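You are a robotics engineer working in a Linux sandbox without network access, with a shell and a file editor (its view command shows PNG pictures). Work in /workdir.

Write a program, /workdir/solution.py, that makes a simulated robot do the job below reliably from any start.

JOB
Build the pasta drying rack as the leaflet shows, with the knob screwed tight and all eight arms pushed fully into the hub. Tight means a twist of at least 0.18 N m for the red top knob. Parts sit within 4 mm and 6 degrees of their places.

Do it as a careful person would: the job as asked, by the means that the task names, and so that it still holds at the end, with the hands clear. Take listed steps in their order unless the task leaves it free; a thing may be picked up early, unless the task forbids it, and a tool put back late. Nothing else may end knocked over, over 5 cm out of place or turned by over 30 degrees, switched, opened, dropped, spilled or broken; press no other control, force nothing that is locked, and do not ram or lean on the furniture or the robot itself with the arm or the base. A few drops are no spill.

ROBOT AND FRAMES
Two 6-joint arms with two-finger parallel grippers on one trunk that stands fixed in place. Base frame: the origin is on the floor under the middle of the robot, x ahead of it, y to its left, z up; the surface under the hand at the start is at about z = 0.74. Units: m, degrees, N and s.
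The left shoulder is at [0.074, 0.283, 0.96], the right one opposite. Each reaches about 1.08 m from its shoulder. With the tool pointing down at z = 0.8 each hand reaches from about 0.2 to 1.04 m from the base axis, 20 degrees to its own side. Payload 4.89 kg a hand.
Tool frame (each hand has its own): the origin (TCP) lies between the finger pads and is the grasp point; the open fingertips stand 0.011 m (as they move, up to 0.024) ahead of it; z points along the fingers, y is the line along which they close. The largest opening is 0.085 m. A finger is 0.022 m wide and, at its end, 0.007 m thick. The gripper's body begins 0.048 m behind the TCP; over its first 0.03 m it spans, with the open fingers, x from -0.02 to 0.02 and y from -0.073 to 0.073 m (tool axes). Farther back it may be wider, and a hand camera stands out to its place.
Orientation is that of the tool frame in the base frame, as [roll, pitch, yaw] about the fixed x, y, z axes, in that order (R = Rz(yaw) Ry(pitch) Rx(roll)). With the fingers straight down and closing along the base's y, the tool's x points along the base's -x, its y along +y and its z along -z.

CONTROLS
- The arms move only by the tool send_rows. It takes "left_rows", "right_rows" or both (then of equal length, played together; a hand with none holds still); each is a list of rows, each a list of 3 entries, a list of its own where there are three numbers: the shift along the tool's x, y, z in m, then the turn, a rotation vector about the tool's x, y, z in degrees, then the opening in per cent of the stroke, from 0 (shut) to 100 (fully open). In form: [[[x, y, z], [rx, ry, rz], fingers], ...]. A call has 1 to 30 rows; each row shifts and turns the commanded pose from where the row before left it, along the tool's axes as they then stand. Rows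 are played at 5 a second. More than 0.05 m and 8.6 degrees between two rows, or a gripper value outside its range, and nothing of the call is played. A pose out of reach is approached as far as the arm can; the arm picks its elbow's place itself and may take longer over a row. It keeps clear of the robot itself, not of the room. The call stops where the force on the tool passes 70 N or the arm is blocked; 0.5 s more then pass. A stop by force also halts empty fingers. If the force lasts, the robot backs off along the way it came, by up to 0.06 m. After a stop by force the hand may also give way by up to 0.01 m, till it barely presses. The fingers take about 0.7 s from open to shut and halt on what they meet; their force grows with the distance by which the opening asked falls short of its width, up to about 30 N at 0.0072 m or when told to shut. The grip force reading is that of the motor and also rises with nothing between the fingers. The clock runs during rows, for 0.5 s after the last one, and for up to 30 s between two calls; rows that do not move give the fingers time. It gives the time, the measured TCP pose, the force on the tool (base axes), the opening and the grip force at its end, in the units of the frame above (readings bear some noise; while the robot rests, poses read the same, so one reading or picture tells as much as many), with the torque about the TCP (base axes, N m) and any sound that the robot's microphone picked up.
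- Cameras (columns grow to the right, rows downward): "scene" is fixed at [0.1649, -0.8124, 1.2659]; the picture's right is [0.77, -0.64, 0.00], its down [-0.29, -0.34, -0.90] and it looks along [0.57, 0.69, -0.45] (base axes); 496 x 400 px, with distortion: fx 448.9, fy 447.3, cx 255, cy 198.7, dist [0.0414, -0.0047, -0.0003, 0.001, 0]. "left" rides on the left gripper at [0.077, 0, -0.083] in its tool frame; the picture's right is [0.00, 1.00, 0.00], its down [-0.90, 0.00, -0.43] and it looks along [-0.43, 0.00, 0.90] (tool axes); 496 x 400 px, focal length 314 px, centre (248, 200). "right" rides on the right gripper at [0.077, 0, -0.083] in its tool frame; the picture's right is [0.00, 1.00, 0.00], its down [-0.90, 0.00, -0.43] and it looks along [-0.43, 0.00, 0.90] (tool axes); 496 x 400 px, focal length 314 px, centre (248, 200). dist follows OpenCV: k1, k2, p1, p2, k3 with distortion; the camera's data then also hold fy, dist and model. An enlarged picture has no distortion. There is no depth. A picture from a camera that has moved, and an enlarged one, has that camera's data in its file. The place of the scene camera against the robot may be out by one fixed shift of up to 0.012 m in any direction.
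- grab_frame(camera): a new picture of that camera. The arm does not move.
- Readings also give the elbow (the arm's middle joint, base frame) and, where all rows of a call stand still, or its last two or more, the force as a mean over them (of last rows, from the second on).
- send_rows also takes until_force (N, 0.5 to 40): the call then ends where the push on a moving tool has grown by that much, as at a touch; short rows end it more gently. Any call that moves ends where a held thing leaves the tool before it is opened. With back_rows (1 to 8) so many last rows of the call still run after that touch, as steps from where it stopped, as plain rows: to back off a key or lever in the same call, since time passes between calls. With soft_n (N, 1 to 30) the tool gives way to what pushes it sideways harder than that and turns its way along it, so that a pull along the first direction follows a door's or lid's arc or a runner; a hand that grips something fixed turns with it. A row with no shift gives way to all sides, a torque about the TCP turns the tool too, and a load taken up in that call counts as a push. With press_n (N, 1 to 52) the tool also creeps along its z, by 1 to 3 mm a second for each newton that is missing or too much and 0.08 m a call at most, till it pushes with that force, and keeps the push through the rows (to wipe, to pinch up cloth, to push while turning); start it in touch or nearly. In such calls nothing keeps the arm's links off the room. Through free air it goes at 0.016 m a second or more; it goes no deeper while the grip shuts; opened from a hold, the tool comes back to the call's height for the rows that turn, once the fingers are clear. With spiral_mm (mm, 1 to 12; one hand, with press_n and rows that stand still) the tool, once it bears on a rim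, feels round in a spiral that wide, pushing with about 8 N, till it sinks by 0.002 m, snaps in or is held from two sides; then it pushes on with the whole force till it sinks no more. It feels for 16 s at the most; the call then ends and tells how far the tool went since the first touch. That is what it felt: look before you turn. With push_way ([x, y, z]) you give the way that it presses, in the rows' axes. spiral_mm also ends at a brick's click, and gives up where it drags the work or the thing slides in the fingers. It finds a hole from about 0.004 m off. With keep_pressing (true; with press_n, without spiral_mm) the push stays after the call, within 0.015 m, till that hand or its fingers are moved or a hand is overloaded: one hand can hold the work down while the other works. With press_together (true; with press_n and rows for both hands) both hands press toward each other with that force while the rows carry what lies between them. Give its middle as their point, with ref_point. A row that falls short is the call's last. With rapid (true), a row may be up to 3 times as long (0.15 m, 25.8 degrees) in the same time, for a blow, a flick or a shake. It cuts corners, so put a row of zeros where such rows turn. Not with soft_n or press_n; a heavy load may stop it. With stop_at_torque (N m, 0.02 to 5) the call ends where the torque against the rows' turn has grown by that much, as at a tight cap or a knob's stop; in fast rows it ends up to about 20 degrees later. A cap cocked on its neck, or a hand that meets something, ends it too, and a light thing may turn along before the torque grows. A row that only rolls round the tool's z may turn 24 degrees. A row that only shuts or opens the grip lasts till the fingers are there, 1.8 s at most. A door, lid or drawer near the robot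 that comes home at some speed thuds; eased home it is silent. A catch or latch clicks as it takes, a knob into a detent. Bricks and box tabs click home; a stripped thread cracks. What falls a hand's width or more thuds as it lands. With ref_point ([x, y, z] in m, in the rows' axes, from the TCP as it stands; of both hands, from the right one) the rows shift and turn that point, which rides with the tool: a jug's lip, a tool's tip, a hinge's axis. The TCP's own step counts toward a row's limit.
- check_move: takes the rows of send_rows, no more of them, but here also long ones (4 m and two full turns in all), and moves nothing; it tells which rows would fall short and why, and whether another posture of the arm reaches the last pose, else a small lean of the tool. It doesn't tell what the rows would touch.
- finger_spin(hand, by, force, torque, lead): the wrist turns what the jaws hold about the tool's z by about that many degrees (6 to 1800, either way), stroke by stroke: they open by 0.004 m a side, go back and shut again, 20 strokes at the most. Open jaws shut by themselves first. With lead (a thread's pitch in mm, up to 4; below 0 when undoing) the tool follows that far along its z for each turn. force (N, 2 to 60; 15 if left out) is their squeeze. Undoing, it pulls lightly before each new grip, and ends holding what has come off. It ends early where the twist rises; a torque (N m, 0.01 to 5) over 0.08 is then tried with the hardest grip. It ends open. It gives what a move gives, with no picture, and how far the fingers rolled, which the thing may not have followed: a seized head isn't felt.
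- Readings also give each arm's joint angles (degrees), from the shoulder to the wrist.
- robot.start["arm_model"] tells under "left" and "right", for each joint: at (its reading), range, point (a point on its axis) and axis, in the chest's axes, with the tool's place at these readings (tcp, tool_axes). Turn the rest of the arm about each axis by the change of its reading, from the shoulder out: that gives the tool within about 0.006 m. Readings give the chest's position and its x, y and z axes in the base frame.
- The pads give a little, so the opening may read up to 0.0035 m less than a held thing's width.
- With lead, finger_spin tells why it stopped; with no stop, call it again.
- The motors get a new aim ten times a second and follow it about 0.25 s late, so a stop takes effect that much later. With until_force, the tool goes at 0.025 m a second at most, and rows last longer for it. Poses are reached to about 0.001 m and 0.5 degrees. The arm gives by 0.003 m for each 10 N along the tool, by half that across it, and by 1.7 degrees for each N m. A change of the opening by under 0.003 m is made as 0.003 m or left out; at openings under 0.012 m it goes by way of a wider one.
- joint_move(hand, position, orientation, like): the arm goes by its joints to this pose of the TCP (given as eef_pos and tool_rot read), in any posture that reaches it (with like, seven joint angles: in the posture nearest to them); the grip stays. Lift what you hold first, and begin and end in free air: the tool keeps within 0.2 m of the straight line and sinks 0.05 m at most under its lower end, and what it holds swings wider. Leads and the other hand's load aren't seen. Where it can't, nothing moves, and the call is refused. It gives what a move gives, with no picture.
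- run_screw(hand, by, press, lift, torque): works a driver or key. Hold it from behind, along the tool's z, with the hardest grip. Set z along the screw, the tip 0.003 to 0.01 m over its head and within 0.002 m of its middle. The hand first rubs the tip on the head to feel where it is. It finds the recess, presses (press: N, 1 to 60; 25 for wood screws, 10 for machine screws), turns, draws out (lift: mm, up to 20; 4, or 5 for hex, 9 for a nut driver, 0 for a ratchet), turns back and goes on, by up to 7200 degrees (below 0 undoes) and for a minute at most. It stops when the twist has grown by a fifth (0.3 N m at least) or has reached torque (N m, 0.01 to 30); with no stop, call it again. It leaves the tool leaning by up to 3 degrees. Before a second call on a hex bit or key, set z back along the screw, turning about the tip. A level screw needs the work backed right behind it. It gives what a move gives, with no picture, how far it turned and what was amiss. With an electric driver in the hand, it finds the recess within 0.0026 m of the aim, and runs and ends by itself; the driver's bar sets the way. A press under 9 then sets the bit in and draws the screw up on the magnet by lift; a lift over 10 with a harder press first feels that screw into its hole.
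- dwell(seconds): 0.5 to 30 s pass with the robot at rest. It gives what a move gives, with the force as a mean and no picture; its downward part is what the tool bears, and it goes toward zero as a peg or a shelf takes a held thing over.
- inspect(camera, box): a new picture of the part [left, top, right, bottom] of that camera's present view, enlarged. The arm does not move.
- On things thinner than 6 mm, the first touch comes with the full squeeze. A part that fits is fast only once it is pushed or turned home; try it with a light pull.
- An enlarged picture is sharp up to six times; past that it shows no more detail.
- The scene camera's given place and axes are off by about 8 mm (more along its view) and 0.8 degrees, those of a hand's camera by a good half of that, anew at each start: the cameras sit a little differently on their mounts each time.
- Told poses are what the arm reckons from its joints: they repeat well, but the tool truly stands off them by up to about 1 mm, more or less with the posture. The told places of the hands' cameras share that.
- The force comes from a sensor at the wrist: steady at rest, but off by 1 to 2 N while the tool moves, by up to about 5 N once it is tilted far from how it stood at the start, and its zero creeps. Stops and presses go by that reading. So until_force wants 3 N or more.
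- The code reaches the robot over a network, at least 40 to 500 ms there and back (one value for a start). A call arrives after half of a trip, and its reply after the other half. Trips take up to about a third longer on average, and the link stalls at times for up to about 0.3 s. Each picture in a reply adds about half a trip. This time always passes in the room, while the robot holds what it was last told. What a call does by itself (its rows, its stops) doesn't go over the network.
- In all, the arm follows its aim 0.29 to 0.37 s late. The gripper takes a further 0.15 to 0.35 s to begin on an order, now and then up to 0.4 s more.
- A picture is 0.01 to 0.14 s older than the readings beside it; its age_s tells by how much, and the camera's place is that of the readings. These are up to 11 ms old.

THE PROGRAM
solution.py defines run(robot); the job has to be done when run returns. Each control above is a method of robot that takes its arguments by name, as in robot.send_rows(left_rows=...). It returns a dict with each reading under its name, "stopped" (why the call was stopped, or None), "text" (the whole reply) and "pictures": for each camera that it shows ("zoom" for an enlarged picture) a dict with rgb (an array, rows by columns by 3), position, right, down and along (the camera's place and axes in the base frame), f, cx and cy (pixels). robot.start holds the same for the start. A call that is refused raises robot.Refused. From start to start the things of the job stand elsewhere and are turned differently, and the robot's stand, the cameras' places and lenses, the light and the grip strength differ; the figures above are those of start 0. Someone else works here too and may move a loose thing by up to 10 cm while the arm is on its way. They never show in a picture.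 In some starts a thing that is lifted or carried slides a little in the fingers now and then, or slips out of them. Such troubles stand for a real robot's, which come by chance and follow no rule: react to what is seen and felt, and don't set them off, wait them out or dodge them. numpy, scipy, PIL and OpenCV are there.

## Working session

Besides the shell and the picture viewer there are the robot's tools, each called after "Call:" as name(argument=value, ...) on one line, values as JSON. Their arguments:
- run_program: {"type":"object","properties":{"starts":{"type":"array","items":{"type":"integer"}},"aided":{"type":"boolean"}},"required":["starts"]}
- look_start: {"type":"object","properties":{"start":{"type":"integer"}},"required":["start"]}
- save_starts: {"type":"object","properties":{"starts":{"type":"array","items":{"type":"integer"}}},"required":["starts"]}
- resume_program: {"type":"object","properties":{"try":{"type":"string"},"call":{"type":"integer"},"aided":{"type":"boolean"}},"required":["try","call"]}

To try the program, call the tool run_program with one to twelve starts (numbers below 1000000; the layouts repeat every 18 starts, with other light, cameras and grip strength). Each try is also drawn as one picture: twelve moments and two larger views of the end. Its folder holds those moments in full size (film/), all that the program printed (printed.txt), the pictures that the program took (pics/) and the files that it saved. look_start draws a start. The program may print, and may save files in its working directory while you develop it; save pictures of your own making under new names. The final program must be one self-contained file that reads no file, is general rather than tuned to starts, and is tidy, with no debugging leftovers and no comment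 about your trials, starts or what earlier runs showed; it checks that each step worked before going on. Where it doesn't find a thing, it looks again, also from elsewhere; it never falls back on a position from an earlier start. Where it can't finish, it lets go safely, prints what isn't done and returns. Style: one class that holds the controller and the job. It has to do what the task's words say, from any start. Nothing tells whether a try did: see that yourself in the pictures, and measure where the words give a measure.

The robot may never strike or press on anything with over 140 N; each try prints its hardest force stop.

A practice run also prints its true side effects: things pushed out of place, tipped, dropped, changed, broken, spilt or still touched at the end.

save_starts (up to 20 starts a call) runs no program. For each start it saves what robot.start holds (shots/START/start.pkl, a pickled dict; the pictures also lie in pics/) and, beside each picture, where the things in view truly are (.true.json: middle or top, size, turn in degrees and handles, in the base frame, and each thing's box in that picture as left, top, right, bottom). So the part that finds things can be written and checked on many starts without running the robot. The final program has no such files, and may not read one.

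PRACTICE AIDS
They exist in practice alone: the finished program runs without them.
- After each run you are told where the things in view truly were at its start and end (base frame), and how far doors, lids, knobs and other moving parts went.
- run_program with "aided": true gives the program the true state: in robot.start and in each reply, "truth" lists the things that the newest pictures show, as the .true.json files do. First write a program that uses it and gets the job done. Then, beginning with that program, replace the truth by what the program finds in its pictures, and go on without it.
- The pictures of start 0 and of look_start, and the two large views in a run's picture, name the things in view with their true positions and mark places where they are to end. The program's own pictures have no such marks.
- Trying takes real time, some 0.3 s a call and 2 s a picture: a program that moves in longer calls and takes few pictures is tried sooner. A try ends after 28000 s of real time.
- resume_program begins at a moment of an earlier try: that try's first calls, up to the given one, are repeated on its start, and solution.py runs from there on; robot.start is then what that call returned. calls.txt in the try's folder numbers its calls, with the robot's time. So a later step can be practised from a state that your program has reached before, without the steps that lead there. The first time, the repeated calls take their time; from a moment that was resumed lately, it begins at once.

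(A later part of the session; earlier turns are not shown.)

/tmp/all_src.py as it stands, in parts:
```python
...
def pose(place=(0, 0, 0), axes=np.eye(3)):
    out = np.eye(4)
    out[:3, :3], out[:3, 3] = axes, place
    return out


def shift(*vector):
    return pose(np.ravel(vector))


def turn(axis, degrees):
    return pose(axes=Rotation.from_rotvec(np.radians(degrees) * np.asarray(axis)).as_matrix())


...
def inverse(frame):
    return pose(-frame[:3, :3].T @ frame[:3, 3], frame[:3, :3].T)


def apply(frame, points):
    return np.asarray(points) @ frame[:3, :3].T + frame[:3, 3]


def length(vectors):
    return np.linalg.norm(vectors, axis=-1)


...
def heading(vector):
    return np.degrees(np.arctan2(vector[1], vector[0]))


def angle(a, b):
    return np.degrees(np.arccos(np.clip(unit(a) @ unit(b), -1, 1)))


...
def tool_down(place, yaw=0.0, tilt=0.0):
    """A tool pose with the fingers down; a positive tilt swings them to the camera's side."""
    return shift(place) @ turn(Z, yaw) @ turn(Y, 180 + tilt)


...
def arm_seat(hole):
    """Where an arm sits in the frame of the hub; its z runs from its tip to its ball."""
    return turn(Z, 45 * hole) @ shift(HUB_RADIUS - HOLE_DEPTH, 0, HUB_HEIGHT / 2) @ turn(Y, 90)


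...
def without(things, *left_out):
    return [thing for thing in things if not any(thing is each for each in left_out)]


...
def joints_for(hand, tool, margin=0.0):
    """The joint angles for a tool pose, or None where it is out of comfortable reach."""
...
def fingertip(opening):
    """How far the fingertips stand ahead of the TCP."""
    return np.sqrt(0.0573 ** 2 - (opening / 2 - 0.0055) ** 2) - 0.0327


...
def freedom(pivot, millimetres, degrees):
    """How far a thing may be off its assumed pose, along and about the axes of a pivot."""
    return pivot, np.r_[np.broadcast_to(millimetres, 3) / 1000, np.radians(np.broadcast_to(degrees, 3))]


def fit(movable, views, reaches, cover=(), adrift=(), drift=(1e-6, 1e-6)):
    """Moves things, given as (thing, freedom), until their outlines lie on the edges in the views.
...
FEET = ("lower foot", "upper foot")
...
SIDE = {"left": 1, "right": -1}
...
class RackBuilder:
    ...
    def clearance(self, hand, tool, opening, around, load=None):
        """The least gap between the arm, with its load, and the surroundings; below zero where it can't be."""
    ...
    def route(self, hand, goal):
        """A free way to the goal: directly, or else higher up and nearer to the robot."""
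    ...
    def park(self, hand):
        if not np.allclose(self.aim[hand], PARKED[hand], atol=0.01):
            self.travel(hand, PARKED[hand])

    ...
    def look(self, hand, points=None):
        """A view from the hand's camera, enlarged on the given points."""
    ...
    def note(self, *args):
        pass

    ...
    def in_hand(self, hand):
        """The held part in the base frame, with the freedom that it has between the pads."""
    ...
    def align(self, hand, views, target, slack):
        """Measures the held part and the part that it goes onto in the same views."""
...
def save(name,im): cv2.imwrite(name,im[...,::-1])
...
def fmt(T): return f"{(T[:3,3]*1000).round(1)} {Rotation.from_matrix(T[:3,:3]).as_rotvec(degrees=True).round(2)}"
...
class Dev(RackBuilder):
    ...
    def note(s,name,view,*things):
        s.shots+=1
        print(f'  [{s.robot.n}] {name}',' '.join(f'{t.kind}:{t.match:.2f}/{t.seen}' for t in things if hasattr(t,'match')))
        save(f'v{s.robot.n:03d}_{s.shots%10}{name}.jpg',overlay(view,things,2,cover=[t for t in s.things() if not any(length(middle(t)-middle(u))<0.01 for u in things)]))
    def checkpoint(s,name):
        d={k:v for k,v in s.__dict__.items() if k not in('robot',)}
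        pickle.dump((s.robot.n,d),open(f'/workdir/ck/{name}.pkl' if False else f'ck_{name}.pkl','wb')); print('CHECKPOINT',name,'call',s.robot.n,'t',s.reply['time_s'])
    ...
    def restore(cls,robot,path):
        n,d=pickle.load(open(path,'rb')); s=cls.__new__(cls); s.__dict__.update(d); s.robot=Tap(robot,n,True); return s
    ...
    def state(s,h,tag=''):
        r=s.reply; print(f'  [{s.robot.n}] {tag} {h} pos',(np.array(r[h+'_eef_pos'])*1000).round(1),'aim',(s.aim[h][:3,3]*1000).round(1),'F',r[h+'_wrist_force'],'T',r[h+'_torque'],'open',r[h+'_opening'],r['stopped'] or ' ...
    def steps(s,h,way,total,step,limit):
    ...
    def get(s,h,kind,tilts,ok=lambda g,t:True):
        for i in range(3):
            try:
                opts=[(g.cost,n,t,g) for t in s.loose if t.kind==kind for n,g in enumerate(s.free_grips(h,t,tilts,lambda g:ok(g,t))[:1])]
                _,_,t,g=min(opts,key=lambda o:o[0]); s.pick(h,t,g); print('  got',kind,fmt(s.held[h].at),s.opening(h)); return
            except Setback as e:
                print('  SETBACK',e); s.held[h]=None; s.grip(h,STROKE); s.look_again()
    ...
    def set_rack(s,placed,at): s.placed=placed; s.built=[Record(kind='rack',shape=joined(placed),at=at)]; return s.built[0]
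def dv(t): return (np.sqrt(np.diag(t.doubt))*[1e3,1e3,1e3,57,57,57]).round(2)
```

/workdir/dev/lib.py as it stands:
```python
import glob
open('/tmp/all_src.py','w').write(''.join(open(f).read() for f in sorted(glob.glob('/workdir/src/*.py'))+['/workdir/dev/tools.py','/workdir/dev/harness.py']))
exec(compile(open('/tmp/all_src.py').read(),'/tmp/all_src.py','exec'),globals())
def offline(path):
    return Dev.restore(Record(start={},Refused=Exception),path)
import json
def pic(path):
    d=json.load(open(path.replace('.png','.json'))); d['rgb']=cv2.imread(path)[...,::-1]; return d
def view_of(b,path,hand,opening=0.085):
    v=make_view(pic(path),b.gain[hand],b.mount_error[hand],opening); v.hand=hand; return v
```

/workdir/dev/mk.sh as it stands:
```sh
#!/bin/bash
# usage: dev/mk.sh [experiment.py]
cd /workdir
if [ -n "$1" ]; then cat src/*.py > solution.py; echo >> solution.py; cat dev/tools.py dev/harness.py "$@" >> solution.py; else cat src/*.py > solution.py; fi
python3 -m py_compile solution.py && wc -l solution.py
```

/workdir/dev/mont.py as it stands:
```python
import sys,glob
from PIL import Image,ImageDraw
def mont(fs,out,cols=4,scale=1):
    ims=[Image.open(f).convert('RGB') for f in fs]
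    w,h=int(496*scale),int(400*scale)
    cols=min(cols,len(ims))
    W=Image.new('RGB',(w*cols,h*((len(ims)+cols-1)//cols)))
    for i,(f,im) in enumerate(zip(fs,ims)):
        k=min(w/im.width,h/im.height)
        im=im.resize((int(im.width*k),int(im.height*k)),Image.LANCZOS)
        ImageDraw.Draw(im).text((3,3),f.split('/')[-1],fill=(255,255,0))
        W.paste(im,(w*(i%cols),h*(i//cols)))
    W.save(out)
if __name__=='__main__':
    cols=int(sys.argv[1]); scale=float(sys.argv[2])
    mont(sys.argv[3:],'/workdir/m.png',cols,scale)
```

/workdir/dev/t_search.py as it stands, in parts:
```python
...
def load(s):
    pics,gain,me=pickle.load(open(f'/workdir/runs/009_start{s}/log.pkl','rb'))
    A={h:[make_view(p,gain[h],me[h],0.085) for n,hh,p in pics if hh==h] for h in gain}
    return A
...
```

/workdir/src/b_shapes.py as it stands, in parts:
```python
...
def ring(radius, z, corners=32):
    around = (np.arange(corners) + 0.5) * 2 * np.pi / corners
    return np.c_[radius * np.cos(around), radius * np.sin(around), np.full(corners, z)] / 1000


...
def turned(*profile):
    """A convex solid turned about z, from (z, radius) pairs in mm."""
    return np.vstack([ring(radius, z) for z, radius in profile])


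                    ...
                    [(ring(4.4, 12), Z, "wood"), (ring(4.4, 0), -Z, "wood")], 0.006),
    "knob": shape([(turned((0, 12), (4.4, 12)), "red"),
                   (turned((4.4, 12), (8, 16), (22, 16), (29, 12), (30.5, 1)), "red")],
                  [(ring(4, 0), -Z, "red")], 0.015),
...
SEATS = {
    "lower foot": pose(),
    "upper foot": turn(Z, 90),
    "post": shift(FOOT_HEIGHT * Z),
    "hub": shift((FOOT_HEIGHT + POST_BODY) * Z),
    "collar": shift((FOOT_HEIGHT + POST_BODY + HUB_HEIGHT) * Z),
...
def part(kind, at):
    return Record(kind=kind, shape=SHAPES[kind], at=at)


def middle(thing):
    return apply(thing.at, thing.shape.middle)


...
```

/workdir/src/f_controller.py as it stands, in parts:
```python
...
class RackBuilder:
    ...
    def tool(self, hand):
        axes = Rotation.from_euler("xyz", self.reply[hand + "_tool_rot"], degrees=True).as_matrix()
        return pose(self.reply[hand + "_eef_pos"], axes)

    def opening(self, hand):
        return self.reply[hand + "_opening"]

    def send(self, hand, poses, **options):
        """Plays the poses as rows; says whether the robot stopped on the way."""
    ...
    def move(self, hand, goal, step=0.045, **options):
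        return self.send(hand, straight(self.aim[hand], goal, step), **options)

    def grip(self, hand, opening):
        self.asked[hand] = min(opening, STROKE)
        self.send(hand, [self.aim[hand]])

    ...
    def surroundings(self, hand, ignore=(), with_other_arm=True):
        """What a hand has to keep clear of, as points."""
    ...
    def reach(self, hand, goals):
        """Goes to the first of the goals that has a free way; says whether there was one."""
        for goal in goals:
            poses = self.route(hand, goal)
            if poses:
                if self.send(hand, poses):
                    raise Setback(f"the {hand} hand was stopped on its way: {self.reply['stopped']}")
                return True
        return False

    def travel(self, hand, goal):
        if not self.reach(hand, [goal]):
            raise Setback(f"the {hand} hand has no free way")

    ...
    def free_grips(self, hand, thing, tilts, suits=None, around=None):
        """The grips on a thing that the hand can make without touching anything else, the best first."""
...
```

```bash
cd /workdir && cat > /tmp/a.py <<'EOF'
import sys; sys.path.insert(0,'/workdir/dev')
from lib import *
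b0=offline('/workdir/runs/015_start0/ck_collar_on.pkl')
b=offline('/workdir/runs/016_start0/ck_knob_hover.pkl'); h='right'
held0=pose(np.array([-0.3,0.3,29.8])/1000,Rotation.from_rotvec([-23.38,-178.46,-0.18],degrees=True).as_matrix())
aim=shift(0.024*Z)@b0.built[0].at@b.seat@inverse(held0) if hasattr(b,'seat') else None
R='/workdir/runs/016_start0/pics/'
vs=[view_of(b,R+'341_zoom.png','right',0.032),view_of(b,R+'343_zoom.png','left'),view_of(b,R+'345_zoom.png','left')]
print(fmt(inverse(aim)@vs[0].tool)); print(fmt(b0.built[0].at))
for h in SIDE: print(fmt(b.mount_error[h]))
EOF
python3 /tmp/a.py
```

```text
[-1.6  0.4  1.2] [ 0.35 -0.02  0.34]
[ 680.6 -138.7  739.3] [-0.19 -0.03 90.26]
[-1.6 -0.1 -1.3] [-0.07  0.25  0.02]
[ 0.8 -3.  10.4] [-0.06 -0.49  0.1 ]
```

```bash
cd /workdir && python3 - <<'EOF'
p='/workdir/src/b_shapes.py'; s=open(p).read()
s=s.replace('''turned((0, 12), (4.4, 12)), "red"),
                   (turned((4.4, 12), (8, 16), (22, 16), (29, 12), (30.5, 1)), "red")]''','''turned((0, 12), (3.7, 12)), "red"),
                   (turned((3.7, 12), (6.9, 16), (22.7, 16), (28.8, 12), (30.3, 4)), "red")]''')
open(p,'w').write(s)
p='/workdir/src/f_controller.py'; s=open(p).read()
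s=s.replace("if self.send(hand, poses):\n                    raise","if self.send(hand, [*poses, goal, goal]):\n                    raise")
open(p,'w').write(s)
EOF
cat > dev/x6.py <<'EOF'
import time
def run(robot):
    b=Dev.restore(robot,'/workdir/runs/017_start0/ck_before.pkl'); h='right'; t0=time.time()
    rack=b.built[0]; seat=b.seat; box=b.box; held=b.held[h]
    rack.at=offline_rack=pickle.load(open('/workdir/runs/015_start0/ck_collar_on.pkl','rb'))[1]['built'][0].at
    b.held[h]=None; b.grip(h,0.05); print(list(b.reply.get('pictures',{})))
    b.move(h,tool_down(apply(rack.at@seat,0.036*Z),heading(-b.aim[h][:3,0])))
    ring_=apply(rack.at@seat,np.vstack([ring(r,z,48) for r in (60,105) for z in (80,110,140,170)]))
    around=cKDTree(np.vstack([b.surroundings('left').data,ring_]))
    opts=[]
    for k in FEET:
        f=part(k,rack.at@SEATS[k])
        opts+=b.free_grips('left',f,[-20,20,35],lambda g:length(g.point-middle(f))>0.07,around)
    g=min(opts,key=lambda g:g.cost); print(len(opts),g.tilt,fmt(g.tool))
    b.asked['left']=g.opening
    b.travel('left',g.tool@shift(-0.06*Z)); b.move('left',g.tool,until_force=6); b.grip('left',0); b.state('left')
    b.checkpoint('foot_held')
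    for i in range(4):
        b.reply=b.robot.finger_spin(hand=h,by=1800,force=15,torque=0.3,lead=1.25); b.aim[h]=b.tool(h); b.state(h); b.state('left'); print(b.reply['right_joint angles'],b.reply['right_tool_rot'],time.time()-t0)
        if b.reply['stopped']: break
    b.checkpoint('tight')
    b.asked[h]=b.opening(h); b.grip(h,0); b.state(h)
    a=b.aim[h]; s=1
    for d in (0,0.3,0.6,1,1.5,2,3):
        b.send(h,[a@turn(Z,d)]*3); print(d,b.reply['right_torque'],b.reply['left_torque'],b.reply['right_tool_rot'])
    b.send(h,[a]); b.grip(h,0.06); b.move(h,shift(0.07*Z)@b.aim[h])
    b.grip('left',g.opening); b.move('left',g.tool@shift(-0.06*Z))
    b.set_rack(b.placed+[('knob',SEATS['knob'])],rack.at)
    b.checkpoint('knob_on')
EOF
dev/mk.sh dev/x6.py
```

```text
1190 solution.py
```

Call:
resume_program(try="017_start0", call=316)

```text
start 0: the program ran to its end; ended at 687 s after 21 calls; force stops 0; side effects: none; picture: runs/018_start0/film.png
truly, at the start (base frame, m): lower rack foot middle [0.763, -0.024, 0.754], turned -92.0 degrees; upper rack foot middle [0.748, -0.51, 0.754], turned 85.0 degrees; turned rack post middle [0.908, -0.195, 0.757], turned 162.0 degrees; red rack hub middle [0.579, -0.216, 0.754], turned -94.0 degrees; wooden collar middle [0.687, -0.308, 0.746], turned 136.0 degrees; drying arm middle [0.725, 0.362, 0.761], turned 180.0 degrees; drying arm middle [0.772, 0.43, 0.746], turned -23.0 degrees; drying arm middle [0.578, 0.08, 0.746], turned -52.0 degrees; drying arm middle [0.891, 0.017, 0.746], turned -143.0 degrees; drying arm middle [0.725, 0.234, 0.761], turned 180.0 degrees; drying arm middle [0.666, -0.076, 0.746], turned -127.0 degrees; drying arm middle [0.661, 0.33, 0.757], turned -179.0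 degrees; drying arm middle [0.725, 0.138, 0.761], turned 180.0 degrees; red top knob middle [0.752, -0.212, 0.755], turned 79.0 degrees
truly, at the end (base frame, m): lower rack foot middle [0.68, -0.139, 0.754], turned -90.0 degrees; upper rack foot middle [0.68, -0.139, 0.754], turned 90.0 degrees; turned rack post middle [0.68, -0.139, 0.881], turned 90.0 degrees; red rack hub middle [0.68, -0.139, 0.982], turned 0.0 degrees; wooden collar middle [0.68, -0.139, 1.002], turned -145.0 degrees; drying arm middle [0.725, 0.362, 0.761], turned 180.0 degrees; drying arm middle [0.772, 0.43, 0.746], turned -23.0 degrees; drying arm middle [0.578, 0.08, 0.746], turned -52.0 degrees; drying arm middle [0.891, 0.017, 0.746], turned -143.0 degrees; drying arm middle [0.725, 0.234, 0.761], turned 180.0 degrees; drying arm middle [0.871, 0.249, 0.746], turned -100.0 degrees; drying arm middle [0.661, 0.33, 0.757], turned -179.0 degrees; drying arm middle [0.725, 0.138, 0.761], turned 180.0 degrees; red top knob middle [0.68, -0.139, 1.023], turned 158.0 degrees
[]
4 -20 [ 608.  -139.   771.7] [ -0.36 160.     0.06]
[320] send_rows {'until_force': 6} t=492.7 
  [321]  left pos [ 609.2 -139.5  771.9] aim [ 608.  -139.   771.7] F [-0.4, 0.1, -0.1] T [-0.06, -0.04, -0.06] open 0.0361 
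CHECKPOINT foot_held call 321 t 494.9
[322] finger_spin {'hand': 'right', 'by': 1800, 'force': 15, 'torque': 0.3, 'lead': 1.25} t=564.1 fingers rolled: 1110.0 | strokes: 7
  [322]  right pos [ 679.5 -138.6 1040.6] aim [ 679.5 -138.6 1040.6] F [0.0, 0.3, 0.2] T [-0.07, -0.01, -0.01] open 0.0476 
  [322]  left pos [ 609.2 -139.4  771.7] aim [ 608.  -139.   771.7] F [-0.6, 0.8, -1.3] T [-0.12, -0.32, -0.1] open 0.0361 
[13.3, 24.8, 0.0, 74.6, 100.0, 90.7, 148.1] [179.2, -0.1, 45.3] 195.15235924720764
[323] finger_spin {'hand': 'right', 'by': 1800, 'force': 15, 'torque': 0.3, 'lead': 1.25} t=631.7 fingers rolled: 900.0 | strokes: 6
  [323]  right pos [ 678.2 -137.2 1037. ] aim [ 678.2 -137.2 1037. ] F [-0.4, 0.4, 0.3] T [-0.09, -0.06, -0.02] open 0.0481 
  [323]  left pos [ 609.2 -139.4  771.6] aim [ 608.  -139.   771.7] F [-0.2, 0.7, -0.9] T [-0.15, 0.15, -0.04] open 0.0361 
[13.6, 25.0, 0.0, 74.9, 100.3, 91.0, 148.0] [178.9, 0.1, 45.5] 369.03002429008484
[324] finger_spin {'hand': 'right', 'by': 1800, 'force': 15, 'torque': 0.3, 'lead': 1.25} t=669.3 fingers rolled: 145.0 | strokes: 4 | stopped: the twist at the wrist rose to the torque asked for
  [324]  right pos [ 678.3 -137.4 1036.5] aim [ 678.3 -137.4 1036.5] F [0.0, 0.9, -0.4] T [-0.14, -0.03, -0.03] open 0.0455 the twist at the wrist rose to the torque asked for
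  [324]  left pos [ 609.1 -139.5  771.6] aim [ 608.  -139.   771.7] F [-0.5, -0.6, -1.1] T [0.05, -0.18, -0.08] open 0.0361 the twist at the wrist rose to the torque asked for
[13.4, 24.9, 0.0, 75.1, 100.5, 90.5, 108.1] [179.3, 0.3, 85.3] 461.7943253517151
CHECKPOINT tight call 324 t 669.3
  [325]  right pos [ 678.3 -137.4 1036.6] aim [ 678.3 -137.4 1036.5] F [0.0, 0.8, 0.2] T [-0.13, -0.07, -0.01] open 0.0308 
0 [-0.22, -0.07, -0.02] [0.06, -0.27, -0.03] [179.4, 0.3, 85.3]
0.3 [-0.12, 0.11, -0.02] [0.17, 0.07, -0.13] [179.4, 0.3, 84.8]
0.6 [-0.16, 0.07, -0.01] [0.07, 0.13, 0.01] [179.4, 0.3, 84.8]
1 [-0.07, -0.04, 0.0] [0.05, -0.21, -0.03] [179.3, 0.3, 84.3]
1.5 [-0.09, 0.08, 0.09] [0.08, 0.06, -0.14] [179.4, 0.3, 84.1]
2 [-0.03, -0.03, 0.18] [0.06, -0.03, -0.21] [179.4, 0.3, 83.8]
3 [-0.17, 0.04, 0.34] [0.05, -0.05, -0.33] [179.5, 0.4, 82.9]
CHECKPOINT knob_on call 337 t 686.7
```

```bash
cd /workdir && cat > dev/x7.py <<'EOF'
import time
def run(robot):
    b=Dev.restore(robot,'/workdir/runs/018_start0/ck_knob_on.pkl'); t0=time.time()
    rack=b.built[0]; b.park('left'); h='right'
    H=lambda: rack.at@SEATS['hub']
    k=min(range(8),key=lambda k:angle((H()@turn(Z,45*k))[:3,0],Y))
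    def hold(): return tool_down(apply(H(),(0.028-0.0065)*Z),heading((H()@turn(Z,45*k))[:3,0]),-22)@shift(-fingertip(0.058)*Z)
    b.asked[h]=0.08; b.travel(h,shift(0.07*Z)@hold())
    box=apply(H(),list(product((-0.04,0.04),(-0.04,0.04),(-0.05,0.07))))
    v=b.look(h,box); fit([(rack,freedom(rack.at,(4,4,1),(0.2,0.2,3)))],[v],(0.005,0.003,0.0015,0.0006)); b.note('rack',v,rack); print(fmt(rack.at))
    b.move(h,shift(0.02*Z)@hold()); b.move(h,hold(),until_force=5); b.grip(h,0); b.state(h)
    b.checkpoint('hub_held')
    h='left'
    b.get(h,'arm',[-20],lambda g,t:(inverse(g.tool)@t.at)[0,2]>0)
    held=b.held[h]; seat=SEATS['hub']@arm_seat(k)
    seat=min([seat@turn(Z,a) for a in range(0,360,2)],key=lambda s:abs((rack.at@s@inverse(held.at))[2,1])+(rack.at@s@inverse(held.at))[2,2])
    def goal(out,up=0): return shift(up*Z)@rack.at@seat@shift(out*Z)@inverse(held.at)
    print(fmt(goal(0)),goal(0)[:3,:3].round(2))
    b.travel(h,goal(0.04,0.09))
    v=b.look(h); b.aim[h]=v.tool
    t=b.align(h,[v],rack,freedom(rack.at,(4,4,1),(0.2,0.2,3))); print('held',fmt(held.at),'rack',fmt(rack.at),dv(t),dv(rack))
    b.move(h,goal(0.03)); b.send(h,[b.aim[h]])
    v=b.look(h); b.note('slit',v,part('arm',v.tool@held.at),rack)
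    b.seat=seat
    b.checkpoint('arm_hover')
    way=-(rack.at@seat)[:3,2]
    b.steps(h,way,0.04,0.001,22); b.state(h); b.state('right')
    v=b.look(h); t,fr=b.in_hand(h); fit([(t,fr)],[v],(0.005,0.003,0.0015,0.0006),[rack]); b.note('in',v,t,rack); print('rel',fmt(inverse(rack.at@seat)@t.at),time.time()-t0)
    b.checkpoint('arm_in')
EOF
dev/mk.sh dev/x7.py
```

```text
1190 solution.py
```

Call:
resume_program(try="018_start0", call=337)

```text
start 0: the program crashed; ended at 719 s after 14 calls; force stops 0; side effects: pr hub is still touched; picture: runs/019_start0/film.png
truly, at the start (base frame, m): lower rack foot middle [0.763, -0.024, 0.754], turned -92.0 degrees; upper rack foot middle [0.748, -0.51, 0.754], turned 85.0 degrees; turned rack post middle [0.908, -0.195, 0.757], turned 162.0 degrees; red rack hub middle [0.579, -0.216, 0.754], turned -94.0 degrees; wooden collar middle [0.687, -0.308, 0.746], turned 136.0 degrees; drying arm middle [0.725, 0.362, 0.761], turned 180.0 degrees; drying arm middle [0.772, 0.43, 0.746], turned -23.0 degrees; drying arm middle [0.578, 0.08, 0.746], turned -52.0 degrees; drying arm middle [0.891, 0.017, 0.746], turned -143.0 degrees; drying arm middle [0.725, 0.234, 0.761], turned 180.0 degrees; drying arm middle [0.666, -0.076, 0.746], turned -127.0 degrees; drying arm middle [0.661, 0.33, 0.757], turned -179.0 degrees; drying arm middle [0.725, 0.138, 0.761], turned 180.0 degrees; red top knob middle [0.752, -0.212, 0.755], turned 79.0 degrees
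truly, at the end (base frame, m): lower rack foot middle [0.68, -0.139, 0.754], turned -90.0 degrees; upper rack foot middle [0.68, -0.139, 0.754], turned 90.0 degrees; turned rack post middle [0.68, -0.139, 0.882], turned 90.0 degrees; red rack hub middle [0.68, -0.139, 0.982], turned 0.0 degrees; wooden collar middle [0.68, -0.139, 1.002], turned -145.0 degrees; drying arm middle [0.725, 0.362, 0.761], turned 180.0 degrees; drying arm middle [0.772, 0.43, 0.746], turned -23.0 degrees; drying arm middle [0.578, 0.08, 0.746], turned -52.0 degrees; drying arm middle [0.798, -0.037, 0.746], turned 137.0 degrees; drying arm middle [0.725, 0.234, 0.761], turned 180.0 degrees; drying arm middle [0.871, 0.249, 0.746], turned -100.0 degrees; drying arm middle [0.661, 0.33, 0.757], turned -179.0 degrees; drying arm middle [0.725, 0.138, 0.761], turned 180.0 degrees; red top knob middle [0.68, -0.139, 1.023], turned 158.0 degrees; leaflet middle [1.099, 0.002, 0.873], turned -94.0 degrees
  [340] rack rack:0.93/405
[ 681.  -138.8  739.3] [-0.14 -0.08 90.19]
[342] send_rows {'until_force': 5} t=701.2 
  [343]  right pos [ 680.4 -146.3 1006.7] aim [ 680.5 -145.9 1006.9] F [0.9, -0.1, 0.2] T [-0.02, 0.08, 0.02] open 0.058 
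CHECKPOINT hub_held call 343 t 703.4
  [345] confirm arm:1.00/246
[347] send_rows {'until_force': 6} t=713.1 
  [348] confirm arm:1.00/274
  got arm [-66.   -0.3  46.8] [-147.62    0.   -102.95] 0.0099
[ 680.4  -49.4 1002.3] [115.99 116.36 -20.56] [[-0.    1.    0.  ]
 [ 0.94  0.   -0.35]
 [-0.35  0.   -0.94]]
[351] send_rows {} t=719.3 heard: thud | stopped in row 13 (left hand): the held thing left the tool; the commanded pose is now the measured one
Traceback (most recent call last):
  File "solution.py", line 1180, in run
    b.travel(h,goal(0.04,0.09))
    ~~~~~~~~^^^^^^^^^^^^^^^^^^^
  File "solution.py", line 883, in travel
    if not self.reach(hand, [goal]):
           ~~~~~~~~~~^^^^^^^^^^^^^^
  File "solution.py", line 878, in reach
    raise Setback(f"the {hand} hand was stopped on its way: {self.reply['stopped']}")
<run_path>.Setback: the left hand was stopped on its way: stopped in row 13 (left hand): the held thing left the tool; the commanded pose is now the measured one
```

```bash
cd /workdir && python3 dev/mont.py 3 1.1 runs/019_start0/v340* runs/019_start0/v345* runs/019_start0/v348* runs/019_start0/film/1[01]*
```

```text
(no output)
```

View /workdir/m.png

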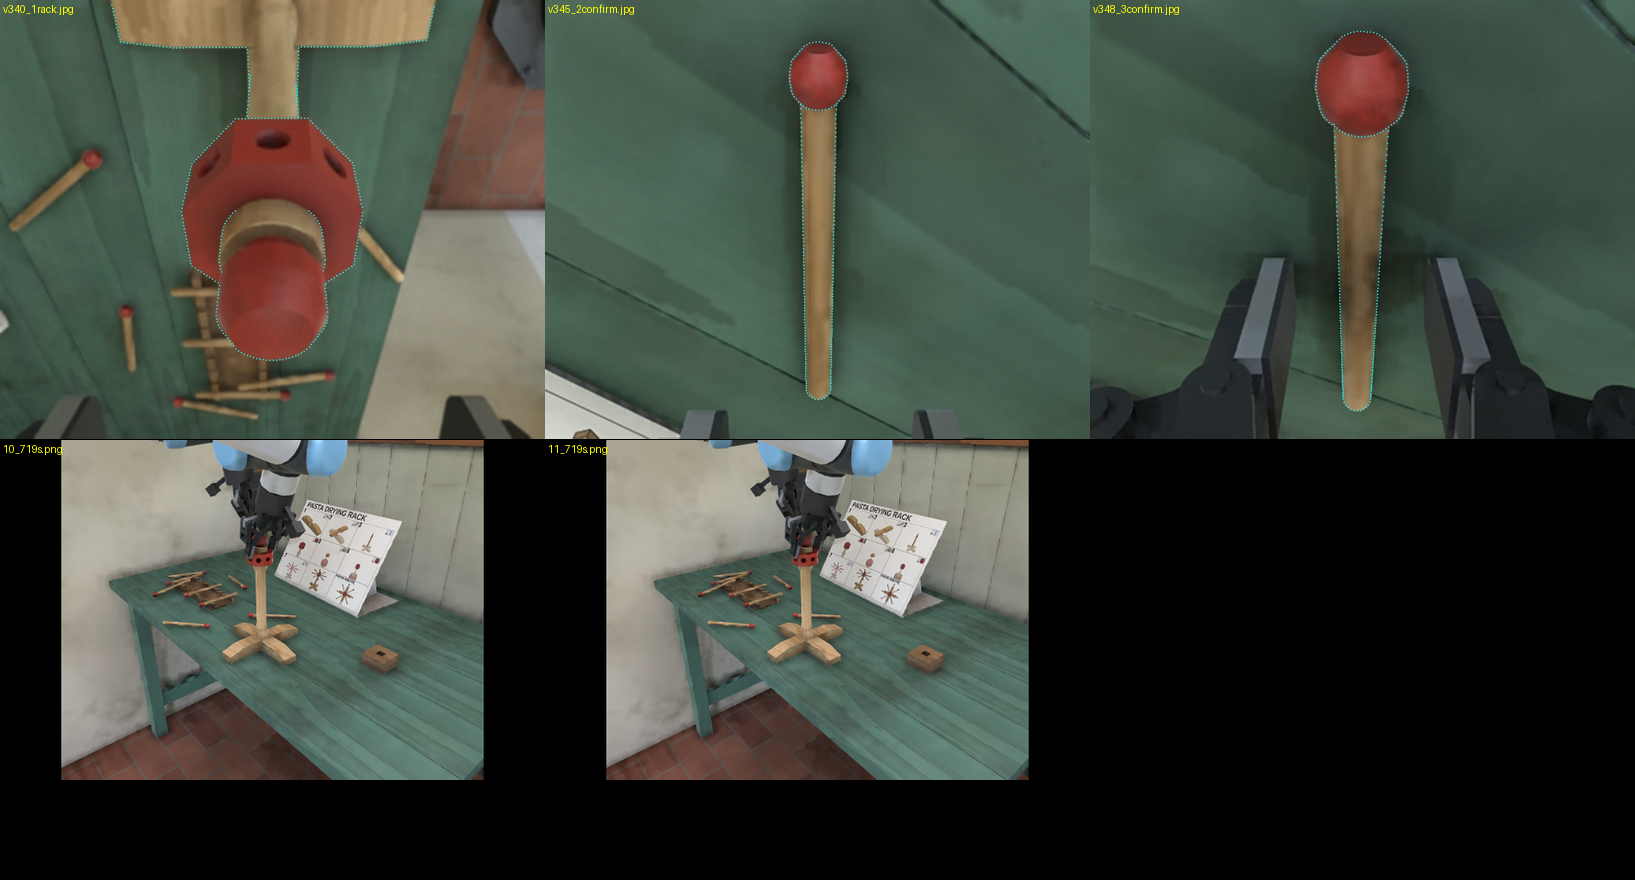

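```bash
cd /workdir && cat > dev/x8.py <<'EOF'
def run(robot):
    b=Dev.restore(robot,'/workdir/runs/019_start0/ck_hub_held.pkl'); h='left'
    b.get(h,'arm',[-20],lambda g,t:(inverse(g.tool)@t.at)[0,2]>0)
    def meas(tag):
        v=b.look(h); old=b.aim[h]; b.aim[h]=v.tool
        t,fr=b.in_hand(h); fit([(t,fr)],[v],(0.005,0.003,0.0015,0.0006)); b.note(tag,v,t); a=inverse(v.tool)@t.at; b.aim[h]=old
        print(tag,(apply(a,[[0,0,0],[0,0,0.08],[0,0,0.132]])*1000).round(1).tolist(),b.opening(h),b.reply['left_gripper_force'])
    meas('lifted')
    for i in range(2):
        b.reply=b.robot.dwell(seconds=4); meas('dwelt')
    a=b.aim[h]
    for i in range(2):
        if b.move(h,shift(-0.15,0,0.1)@a) or b.move(h,a): break
        meas('moved')
EOF
dev/mk.sh dev/x8.py
```

```text
1175 solution.py
```

Call:
resume_program(try="019_start0", call=343)

```text
start 0: the program ran to its end; ended at 733 s after 18 calls; force stops 0; side effects: pr hub is still touched; pr arm is still touched; picture: runs/020_start0/film.png
truly, at the start (base frame, m): lower rack foot middle [0.763, -0.024, 0.754], turned -92.0 degrees; upper rack foot middle [0.748, -0.51, 0.754], turned 85.0 degrees; turned rack post middle [0.908, -0.195, 0.757], turned 162.0 degrees; red rack hub middle [0.579, -0.216, 0.754], turned -94.0 degrees; wooden collar middle [0.687, -0.308, 0.746], turned 136.0 degrees; drying arm middle [0.725, 0.362, 0.761], turned 180.0 degrees; drying arm middle [0.772, 0.43, 0.746], turned -23.0 degrees; drying arm middle [0.578, 0.08, 0.746], turned -52.0 degrees; drying arm middle [0.891, 0.017, 0.746], turned -143.0 degrees; drying arm middle [0.725, 0.234, 0.761], turned 180.0 degrees; drying arm middle [0.666, -0.076, 0.746], turned -127.0 degrees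; drying arm middle [0.661, 0.33, 0.757], turned -179.0 degrees; drying arm middle [0.725, 0.138, 0.761], turned 180.0 degrees; red top knob middle [0.752, -0.212, 0.755], turned 79.0 degrees
truly, at the end (base frame, m): lower rack foot middle [0.68, -0.139, 0.754], turned -90.0 degrees; upper rack foot middle [0.68, -0.139, 0.754], turned 90.0 degrees; turned rack post middle [0.68, -0.139, 0.882], turned 90.0 degrees; red rack hub middle [0.68, -0.139, 0.982], turned 0.0 degrees; wooden collar middle [0.68, -0.139, 1.002], turned -145.0 degrees; drying arm middle [0.725, 0.362, 0.761], turned 180.0 degrees; drying arm middle [0.772, 0.43, 0.746], turned -23.0 degrees; drying arm middle [0.578, 0.08, 0.746], turned -52.0 degrees; drying arm middle [0.891, 0.017, 0.796], turned -142.0 degrees; drying arm middle [0.725, 0.234, 0.761], turned 180.0 degrees; drying arm middle [0.871, 0.249, 0.746], turned -100.0 degrees; drying arm middle [0.661, 0.33, 0.757], turned -179.0 degrees; drying arm middle [0.725, 0.138, 0.761], turned 180.0 degrees; red top knob middle [0.68, -0.139, 1.023], turned 158.0 degrees; leaflet middle [1.099, 0.002, 0.873], turned -94.0 degrees
  [345] confirm arm:1.00/246
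[347] send_rows {'until_force': 6} t=713.1 
  [348] confirm arm:0.99/279
  got arm [-65.9  -0.   46.4] [-147.62   -0.01 -102.93] 0.0099
  [351] lifted arm:0.99/109
lifted [[-64.8, 0.3, 46.4], [10.2, -0.1, 18.7], [59.0, -0.4, 0.7]] 0.0099 29.8
[352] dwell {'seconds': 4} t=720.8 
  [353] dwelt arm:0.99/109
dwelt [[-64.7, 0.2, 46.5], [10.3, -0.1, 18.7], [59.0, -0.4, 0.6]] 0.0099 29.4
[354] dwell {'seconds': 4} t=725.4 
  [355] dwelt arm:0.99/109
dwelt [[-64.7, 0.3, 46.5], [10.3, -0.1, 18.7], [59.0, -0.4, 0.6]] 0.0099 29.9
  [358] moved arm:0.98/109
moved [[-64.7, 0.2, 46.6], [10.3, -0.1, 18.7], [59.0, -0.4, 0.6]] 0.0099 29.3
  [361] moved arm:0.98/109
moved [[-64.7, 0.2, 46.7], [10.3, -0.1, 18.8], [59.0, -0.4, 0.6]] 0.0099 29.6
```

```bash
cd /workdir && cat > dev/x7.py <<'EOF'
import time
def run(robot):
    b=Dev.restore(robot,'/workdir/runs/019_start0/ck_hub_held.pkl'); t0=time.time()
    rack=b.built[0]
    H=lambda: rack.at@SEATS['hub']
    k=min(range(8),key=lambda k:angle((H()@turn(Z,45*k))[:3,0],Y))
    h='left'
    for attempt in range(3):
        b.get(h,'arm',[-12],lambda g,t:(inverse(g.tool)@t.at)[0,2]>0)
        held=b.held[h]; seat=SEATS['hub']@arm_seat(k)
        seat=min([seat@turn(Z,a) for a in np.arange(0,360,0.5)],key=lambda s:abs((rack.at@s@inverse(held.at))[2,1])+(rack.at@s@inverse(held.at))[2,2])
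        def goal(out,up=0): return shift(up*Z)@rack.at@seat@shift(out*Z)@inverse(held.at)
        try:
            b.travel(h,goal(0.04,0.09)); break
        except Setback as e:
            print(e); b.state(h); b.held[h]=None
    v=b.look(h); b.aim[h],old=v.tool,b.aim[h]
    t=b.align(h,[v],rack,freedom(rack.at,(4,4,1),(0.2,0.2,3))); b.aim[h]=old; print('held',fmt(held.at),'rack',fmt(rack.at),dv(t),dv(rack))
    b.move(h,goal(0.03)); b.send(h,[b.aim[h]])
    v=b.look(h); b.note('slit',v,part('arm',v.tool@held.at),rack)
    b.seat=seat
    b.checkpoint('arm_hover')
    way=-(rack.at@seat)[:3,2]
    b.steps(h,way,0.04,0.001,22); b.state(h); b.state('right')
    v=b.look(h); t,fr=b.in_hand(h); fit([(t,fr)],[v],(0.005,0.003,0.0015,0.0006),[rack]); b.note('in',v,t,rack); print('rel',fmt(inverse(rack.at@seat)@t.at),time.time()-t0)
    b.checkpoint('arm_in')
EOF
dev/mk.sh dev/x7.py
```

```text
1187 solution.py
```

Call:
resume_program(try="019_start0", call=343)

```text
start 0: the program ran to its end; ended at 776 s after 53 calls; force stops 0; side effects: pr hub is still touched; pr arm is still touched; picture: runs/021_start0/film.png
truly, at the start (base frame, m): lower rack foot middle [0.763, -0.024, 0.754], turned -92.0 degrees; upper rack foot middle [0.748, -0.51, 0.754], turned 85.0 degrees; turned rack post middle [0.908, -0.195, 0.757], turned 162.0 degrees; red rack hub middle [0.579, -0.216, 0.754], turned -94.0 degrees; wooden collar middle [0.687, -0.308, 0.746], turned 136.0 degrees; drying arm middle [0.725, 0.362, 0.761], turned 180.0 degrees; drying arm middle [0.772, 0.43, 0.746], turned -23.0 degrees; drying arm middle [0.578, 0.08, 0.746], turned -52.0 degrees; drying arm middle [0.891, 0.017, 0.746], turned -143.0 degrees; drying arm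 middle [0.725, 0.234, 0.761], turned 180.0 degrees; drying arm middle [0.666, -0.076, 0.746], turned -127.0 degrees; drying arm middle [0.661, 0.33, 0.757], turned -179.0 degrees; drying arm middle [0.725, 0.138, 0.761], turned 180.0 degrees; red top knob middle [0.752, -0.212, 0.755], turned 79.0 degrees
truly, at the end (base frame, m): lower rack foot middle [0.68, -0.14, 0.754], turned -90.0 degrees; upper rack foot middle [0.68, -0.14, 0.754], turned 90.0 degrees; turned rack post middle [0.68, -0.143, 0.882], turned 90.0 degrees; red rack hub middle [0.681, -0.145, 0.982], turned 0.0 degrees; wooden collar middle [0.681, -0.146, 1.002], turned -145.0 degrees; drying arm middle [0.725, 0.362, 0.761], turned 180.0 degrees; drying arm middle [0.772, 0.43, 0.746], turned -23.0 degrees; drying arm middle [0.578, 0.08, 0.746], turned -52.0 degrees; drying arm middle [0.68, -0.062, 0.983], turned 91.0 degrees; drying arm middle [0.725, 0.234, 0.761], turned 180.0 degrees; drying arm middle [0.871, 0.249, 0.746], turned -100.0 degrees; drying arm middle [0.661, 0.33, 0.757], turned -179.0 degrees; drying arm middle [0.725, 0.138, 0.761], turned 180.0 degrees; red top knob middle [0.681, -0.146, 1.024], turned 158.0 degrees
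  [345] confirm arm:1.00/247
[347] send_rows {'until_force': 6} t=713.1 
  [348] confirm arm:1.00/273
  got arm [-70.2   0.1  36.5] [-140.28    0.02 -112.77] 0.0099
  [352] align arm:0.82/110 rack:0.88/146
held [-69.5   0.2  36.7] [140.39  -0.24 112.38] rack [ 679.8 -139.2  739.5] [-0.1  -0.06 90.19] [0.29 0.22 2.35 0.01 2.26 0.23] [0.49 0.37 0.81 0.15 0.2  0.2 ]
  [355] slit rack:0.88/146
CHECKPOINT arm_hover call 355 t 723.0
  steps aim:pos:F/side 1:0.5:0/1 2:0.4:0/1 3:2.1:-0/0 4:2.9:0/0 5:4.5:-0/1 6:5.8:-1/1 7:5.8:-1/1 8:7.3:-1/0 9:8.5:0/0 10:9.5:1/0 11:10.2:0/0 12:11.7:0/0 13:12.9:0/0 14:12.9:0/0 15:14.0:2/0 16:14.8:3/1 17:15.8:5/0 18:15.9:5/0 19:16.8:7/0 20:17.0:7/1 21:18.4:7/1 22:19.0:8/1 23:19.7:9/1 24:20.6:9/0 25:25.4:9/1 26:26.9:9/1 27:27.5:9/1 28:28.7:9/2 29:29.2:10/1 30:30.4:10/1 31:31.0:12/1 32:31.3:13/1 33:31.5:13/1 34:32.4:15/1 35:33.4:16/1 36:34.0:16/1 37:34.9:17/2 38:35.7:17/1 39:36.4:17/2 40:37.7:18/0
  [395]  left pos [ 679.6  -59.9 1002.8] aim [ 679.1  -62.2 1002. ] F [-0.4, 17.6, 0.4] T [0.33, 0.04, -0.09] open 0.0099 
  [395]  right pos [ 680.7 -151.9 1007.1] aim [ 680.5 -145.9 1006.9] F [0.7, -16.3, 0.5] T [-0.31, 0.21, 0.07] open 0.058 
  [396] in arm:0.75/117 rack:0.88/146
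rel [ 0.8 -0.8 -3.2] [-0.55 -1.44 -0.01] 229.00461554527283
CHECKPOINT arm_in call 396 t 776.3
```

```bash
cd /workdir && python3 dev/mont.py 3 1.1 runs/021_start0/v352* runs/021_start0/v355* runs/021_start0/v396* && cat > /tmp/a.py <<'EOF'
import sys; sys.path.insert(0,'/workdir/dev')
from lib import *
b=offline('/workdir/runs/019_start0/ck_hub_held.pkl'); h='left'
t=min([t for t in b.loose if t.kind=='arm'],key=lambda t:length(middle(t)[:2]-(0.891,0.017)))
g=b.free_grips(h,t,[-20],lambda g:(inverse(g.tool)@t.at)[0,2]>0)[0]
b.aim[h]=shift(0.05*Z)@g.tool; b.loose=without(b.loose,t); b.held[h]=Record(kind='arm',shape=t.shape,at=inverse(g.tool)@t.at); b.asked[h]=0; b.reply['left_opening']=0.01
goal=tool_down((0.6804,-0.0094,1.0923),-90,-20)
ar=b.surroundings(h)
for i,p in enumerate(b.route(h,goal)): print(i+1,p[:3,3].round(3),round(heading(-p[:3,0])),joints_for(h,p,-5).round(),round(b.clearance(h,p,0.01,ar,b.held[h]),3))
EOF
python3 /tmp/a.py
```

```text
1 [0.878 0.01  0.834] 29 [ 22.  67.  35. 111. 103.  50.] 0.064
2 [0.87  0.008 0.851] 22 [ 22.  64.  36. 110. 101.  43.] 0.08
3 [0.861 0.006 0.868] 14 [ 21.  62.  38. 109.  99.  35.] 0.095
4 [0.852 0.004 0.885] 7 [ 21.  60.  40. 109.  97.  27.] 0.111
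5 [0.842 0.002 0.902] -1 [ 21.  57.  42. 108.  95.  20.] 0.126
6 [0.832 0.    0.919] -8 [ 21.  55.  44. 107.  93.  12.] 0.142
7 [ 0.82  -0.001  0.936] -16 [ 20.  53.  46. 107.  91.   5.] 0.081
8 [ 0.809 -0.002  0.952] -23 [ 20.  50.  47. 106.  89.  -3.] 0.08
9 [ 0.796 -0.004  0.969] -30 [ 20.  48.  49. 105.  87. -10.] 0.075
10 [ 0.783 -0.005  0.985] -38 [ 20.  46.  51. 105.  85. -18.] 0.07
11 [ 0.77  -0.006  1.001] -45 [ 20.  43.  53. 104.  83. -25.] 0.07
12 [ 0.756 -0.007  1.017] -53 [ 19.  41.  55. 103.  81. -33.] 0.074
13 [ 0.742 -0.007  1.033] -60 [ 19.  39.  57. 103.  79. -40.] 0.073
14 [ 0.727 -0.008  1.048] -67 [ 19.  36.  59. 102.  77. -48.] 0.082
15 [ 0.712 -0.009  1.063] -75 [ 19.  34.  60. 101.  75. -56.] 0.053
16 [ 0.696 -0.009  1.078] -82 [ 19.  32.  62. 101.  73. -63.] 0.046
17 [ 0.68  -0.009  1.092] -90 [ 18.  29.  64. 100.  71. -71.] 0.047
```

View /workdir/m.png

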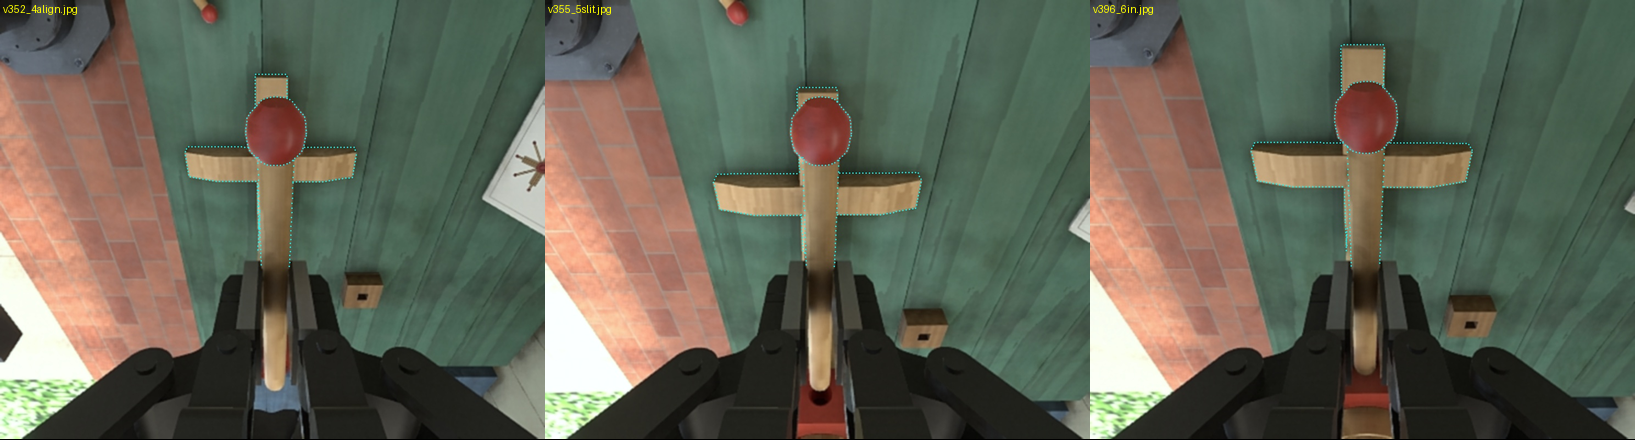

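```bash
cd /workdir && python3 - <<'EOF'
from PIL import Image
fs=['runs/015_start0/film/04_279s.png','runs/015_start0/film/05_295s.png','runs/015_start0/film/06_332s.png']
W=Image.new('RGB',(1500,560))
for i,f in enumerate(fs):
    im=Image.open(f); print(im.size)
    k=im.size[0]/496
    W.paste(im.crop((int(190*k),int(120*k),int(290*k),int(232*k))).resize((500,560),Image.LANCZOS),(500*i,0))
W.save('m.png')
EOF
```

```text
(640, 400)
(640, 400)
(640, 400)
```

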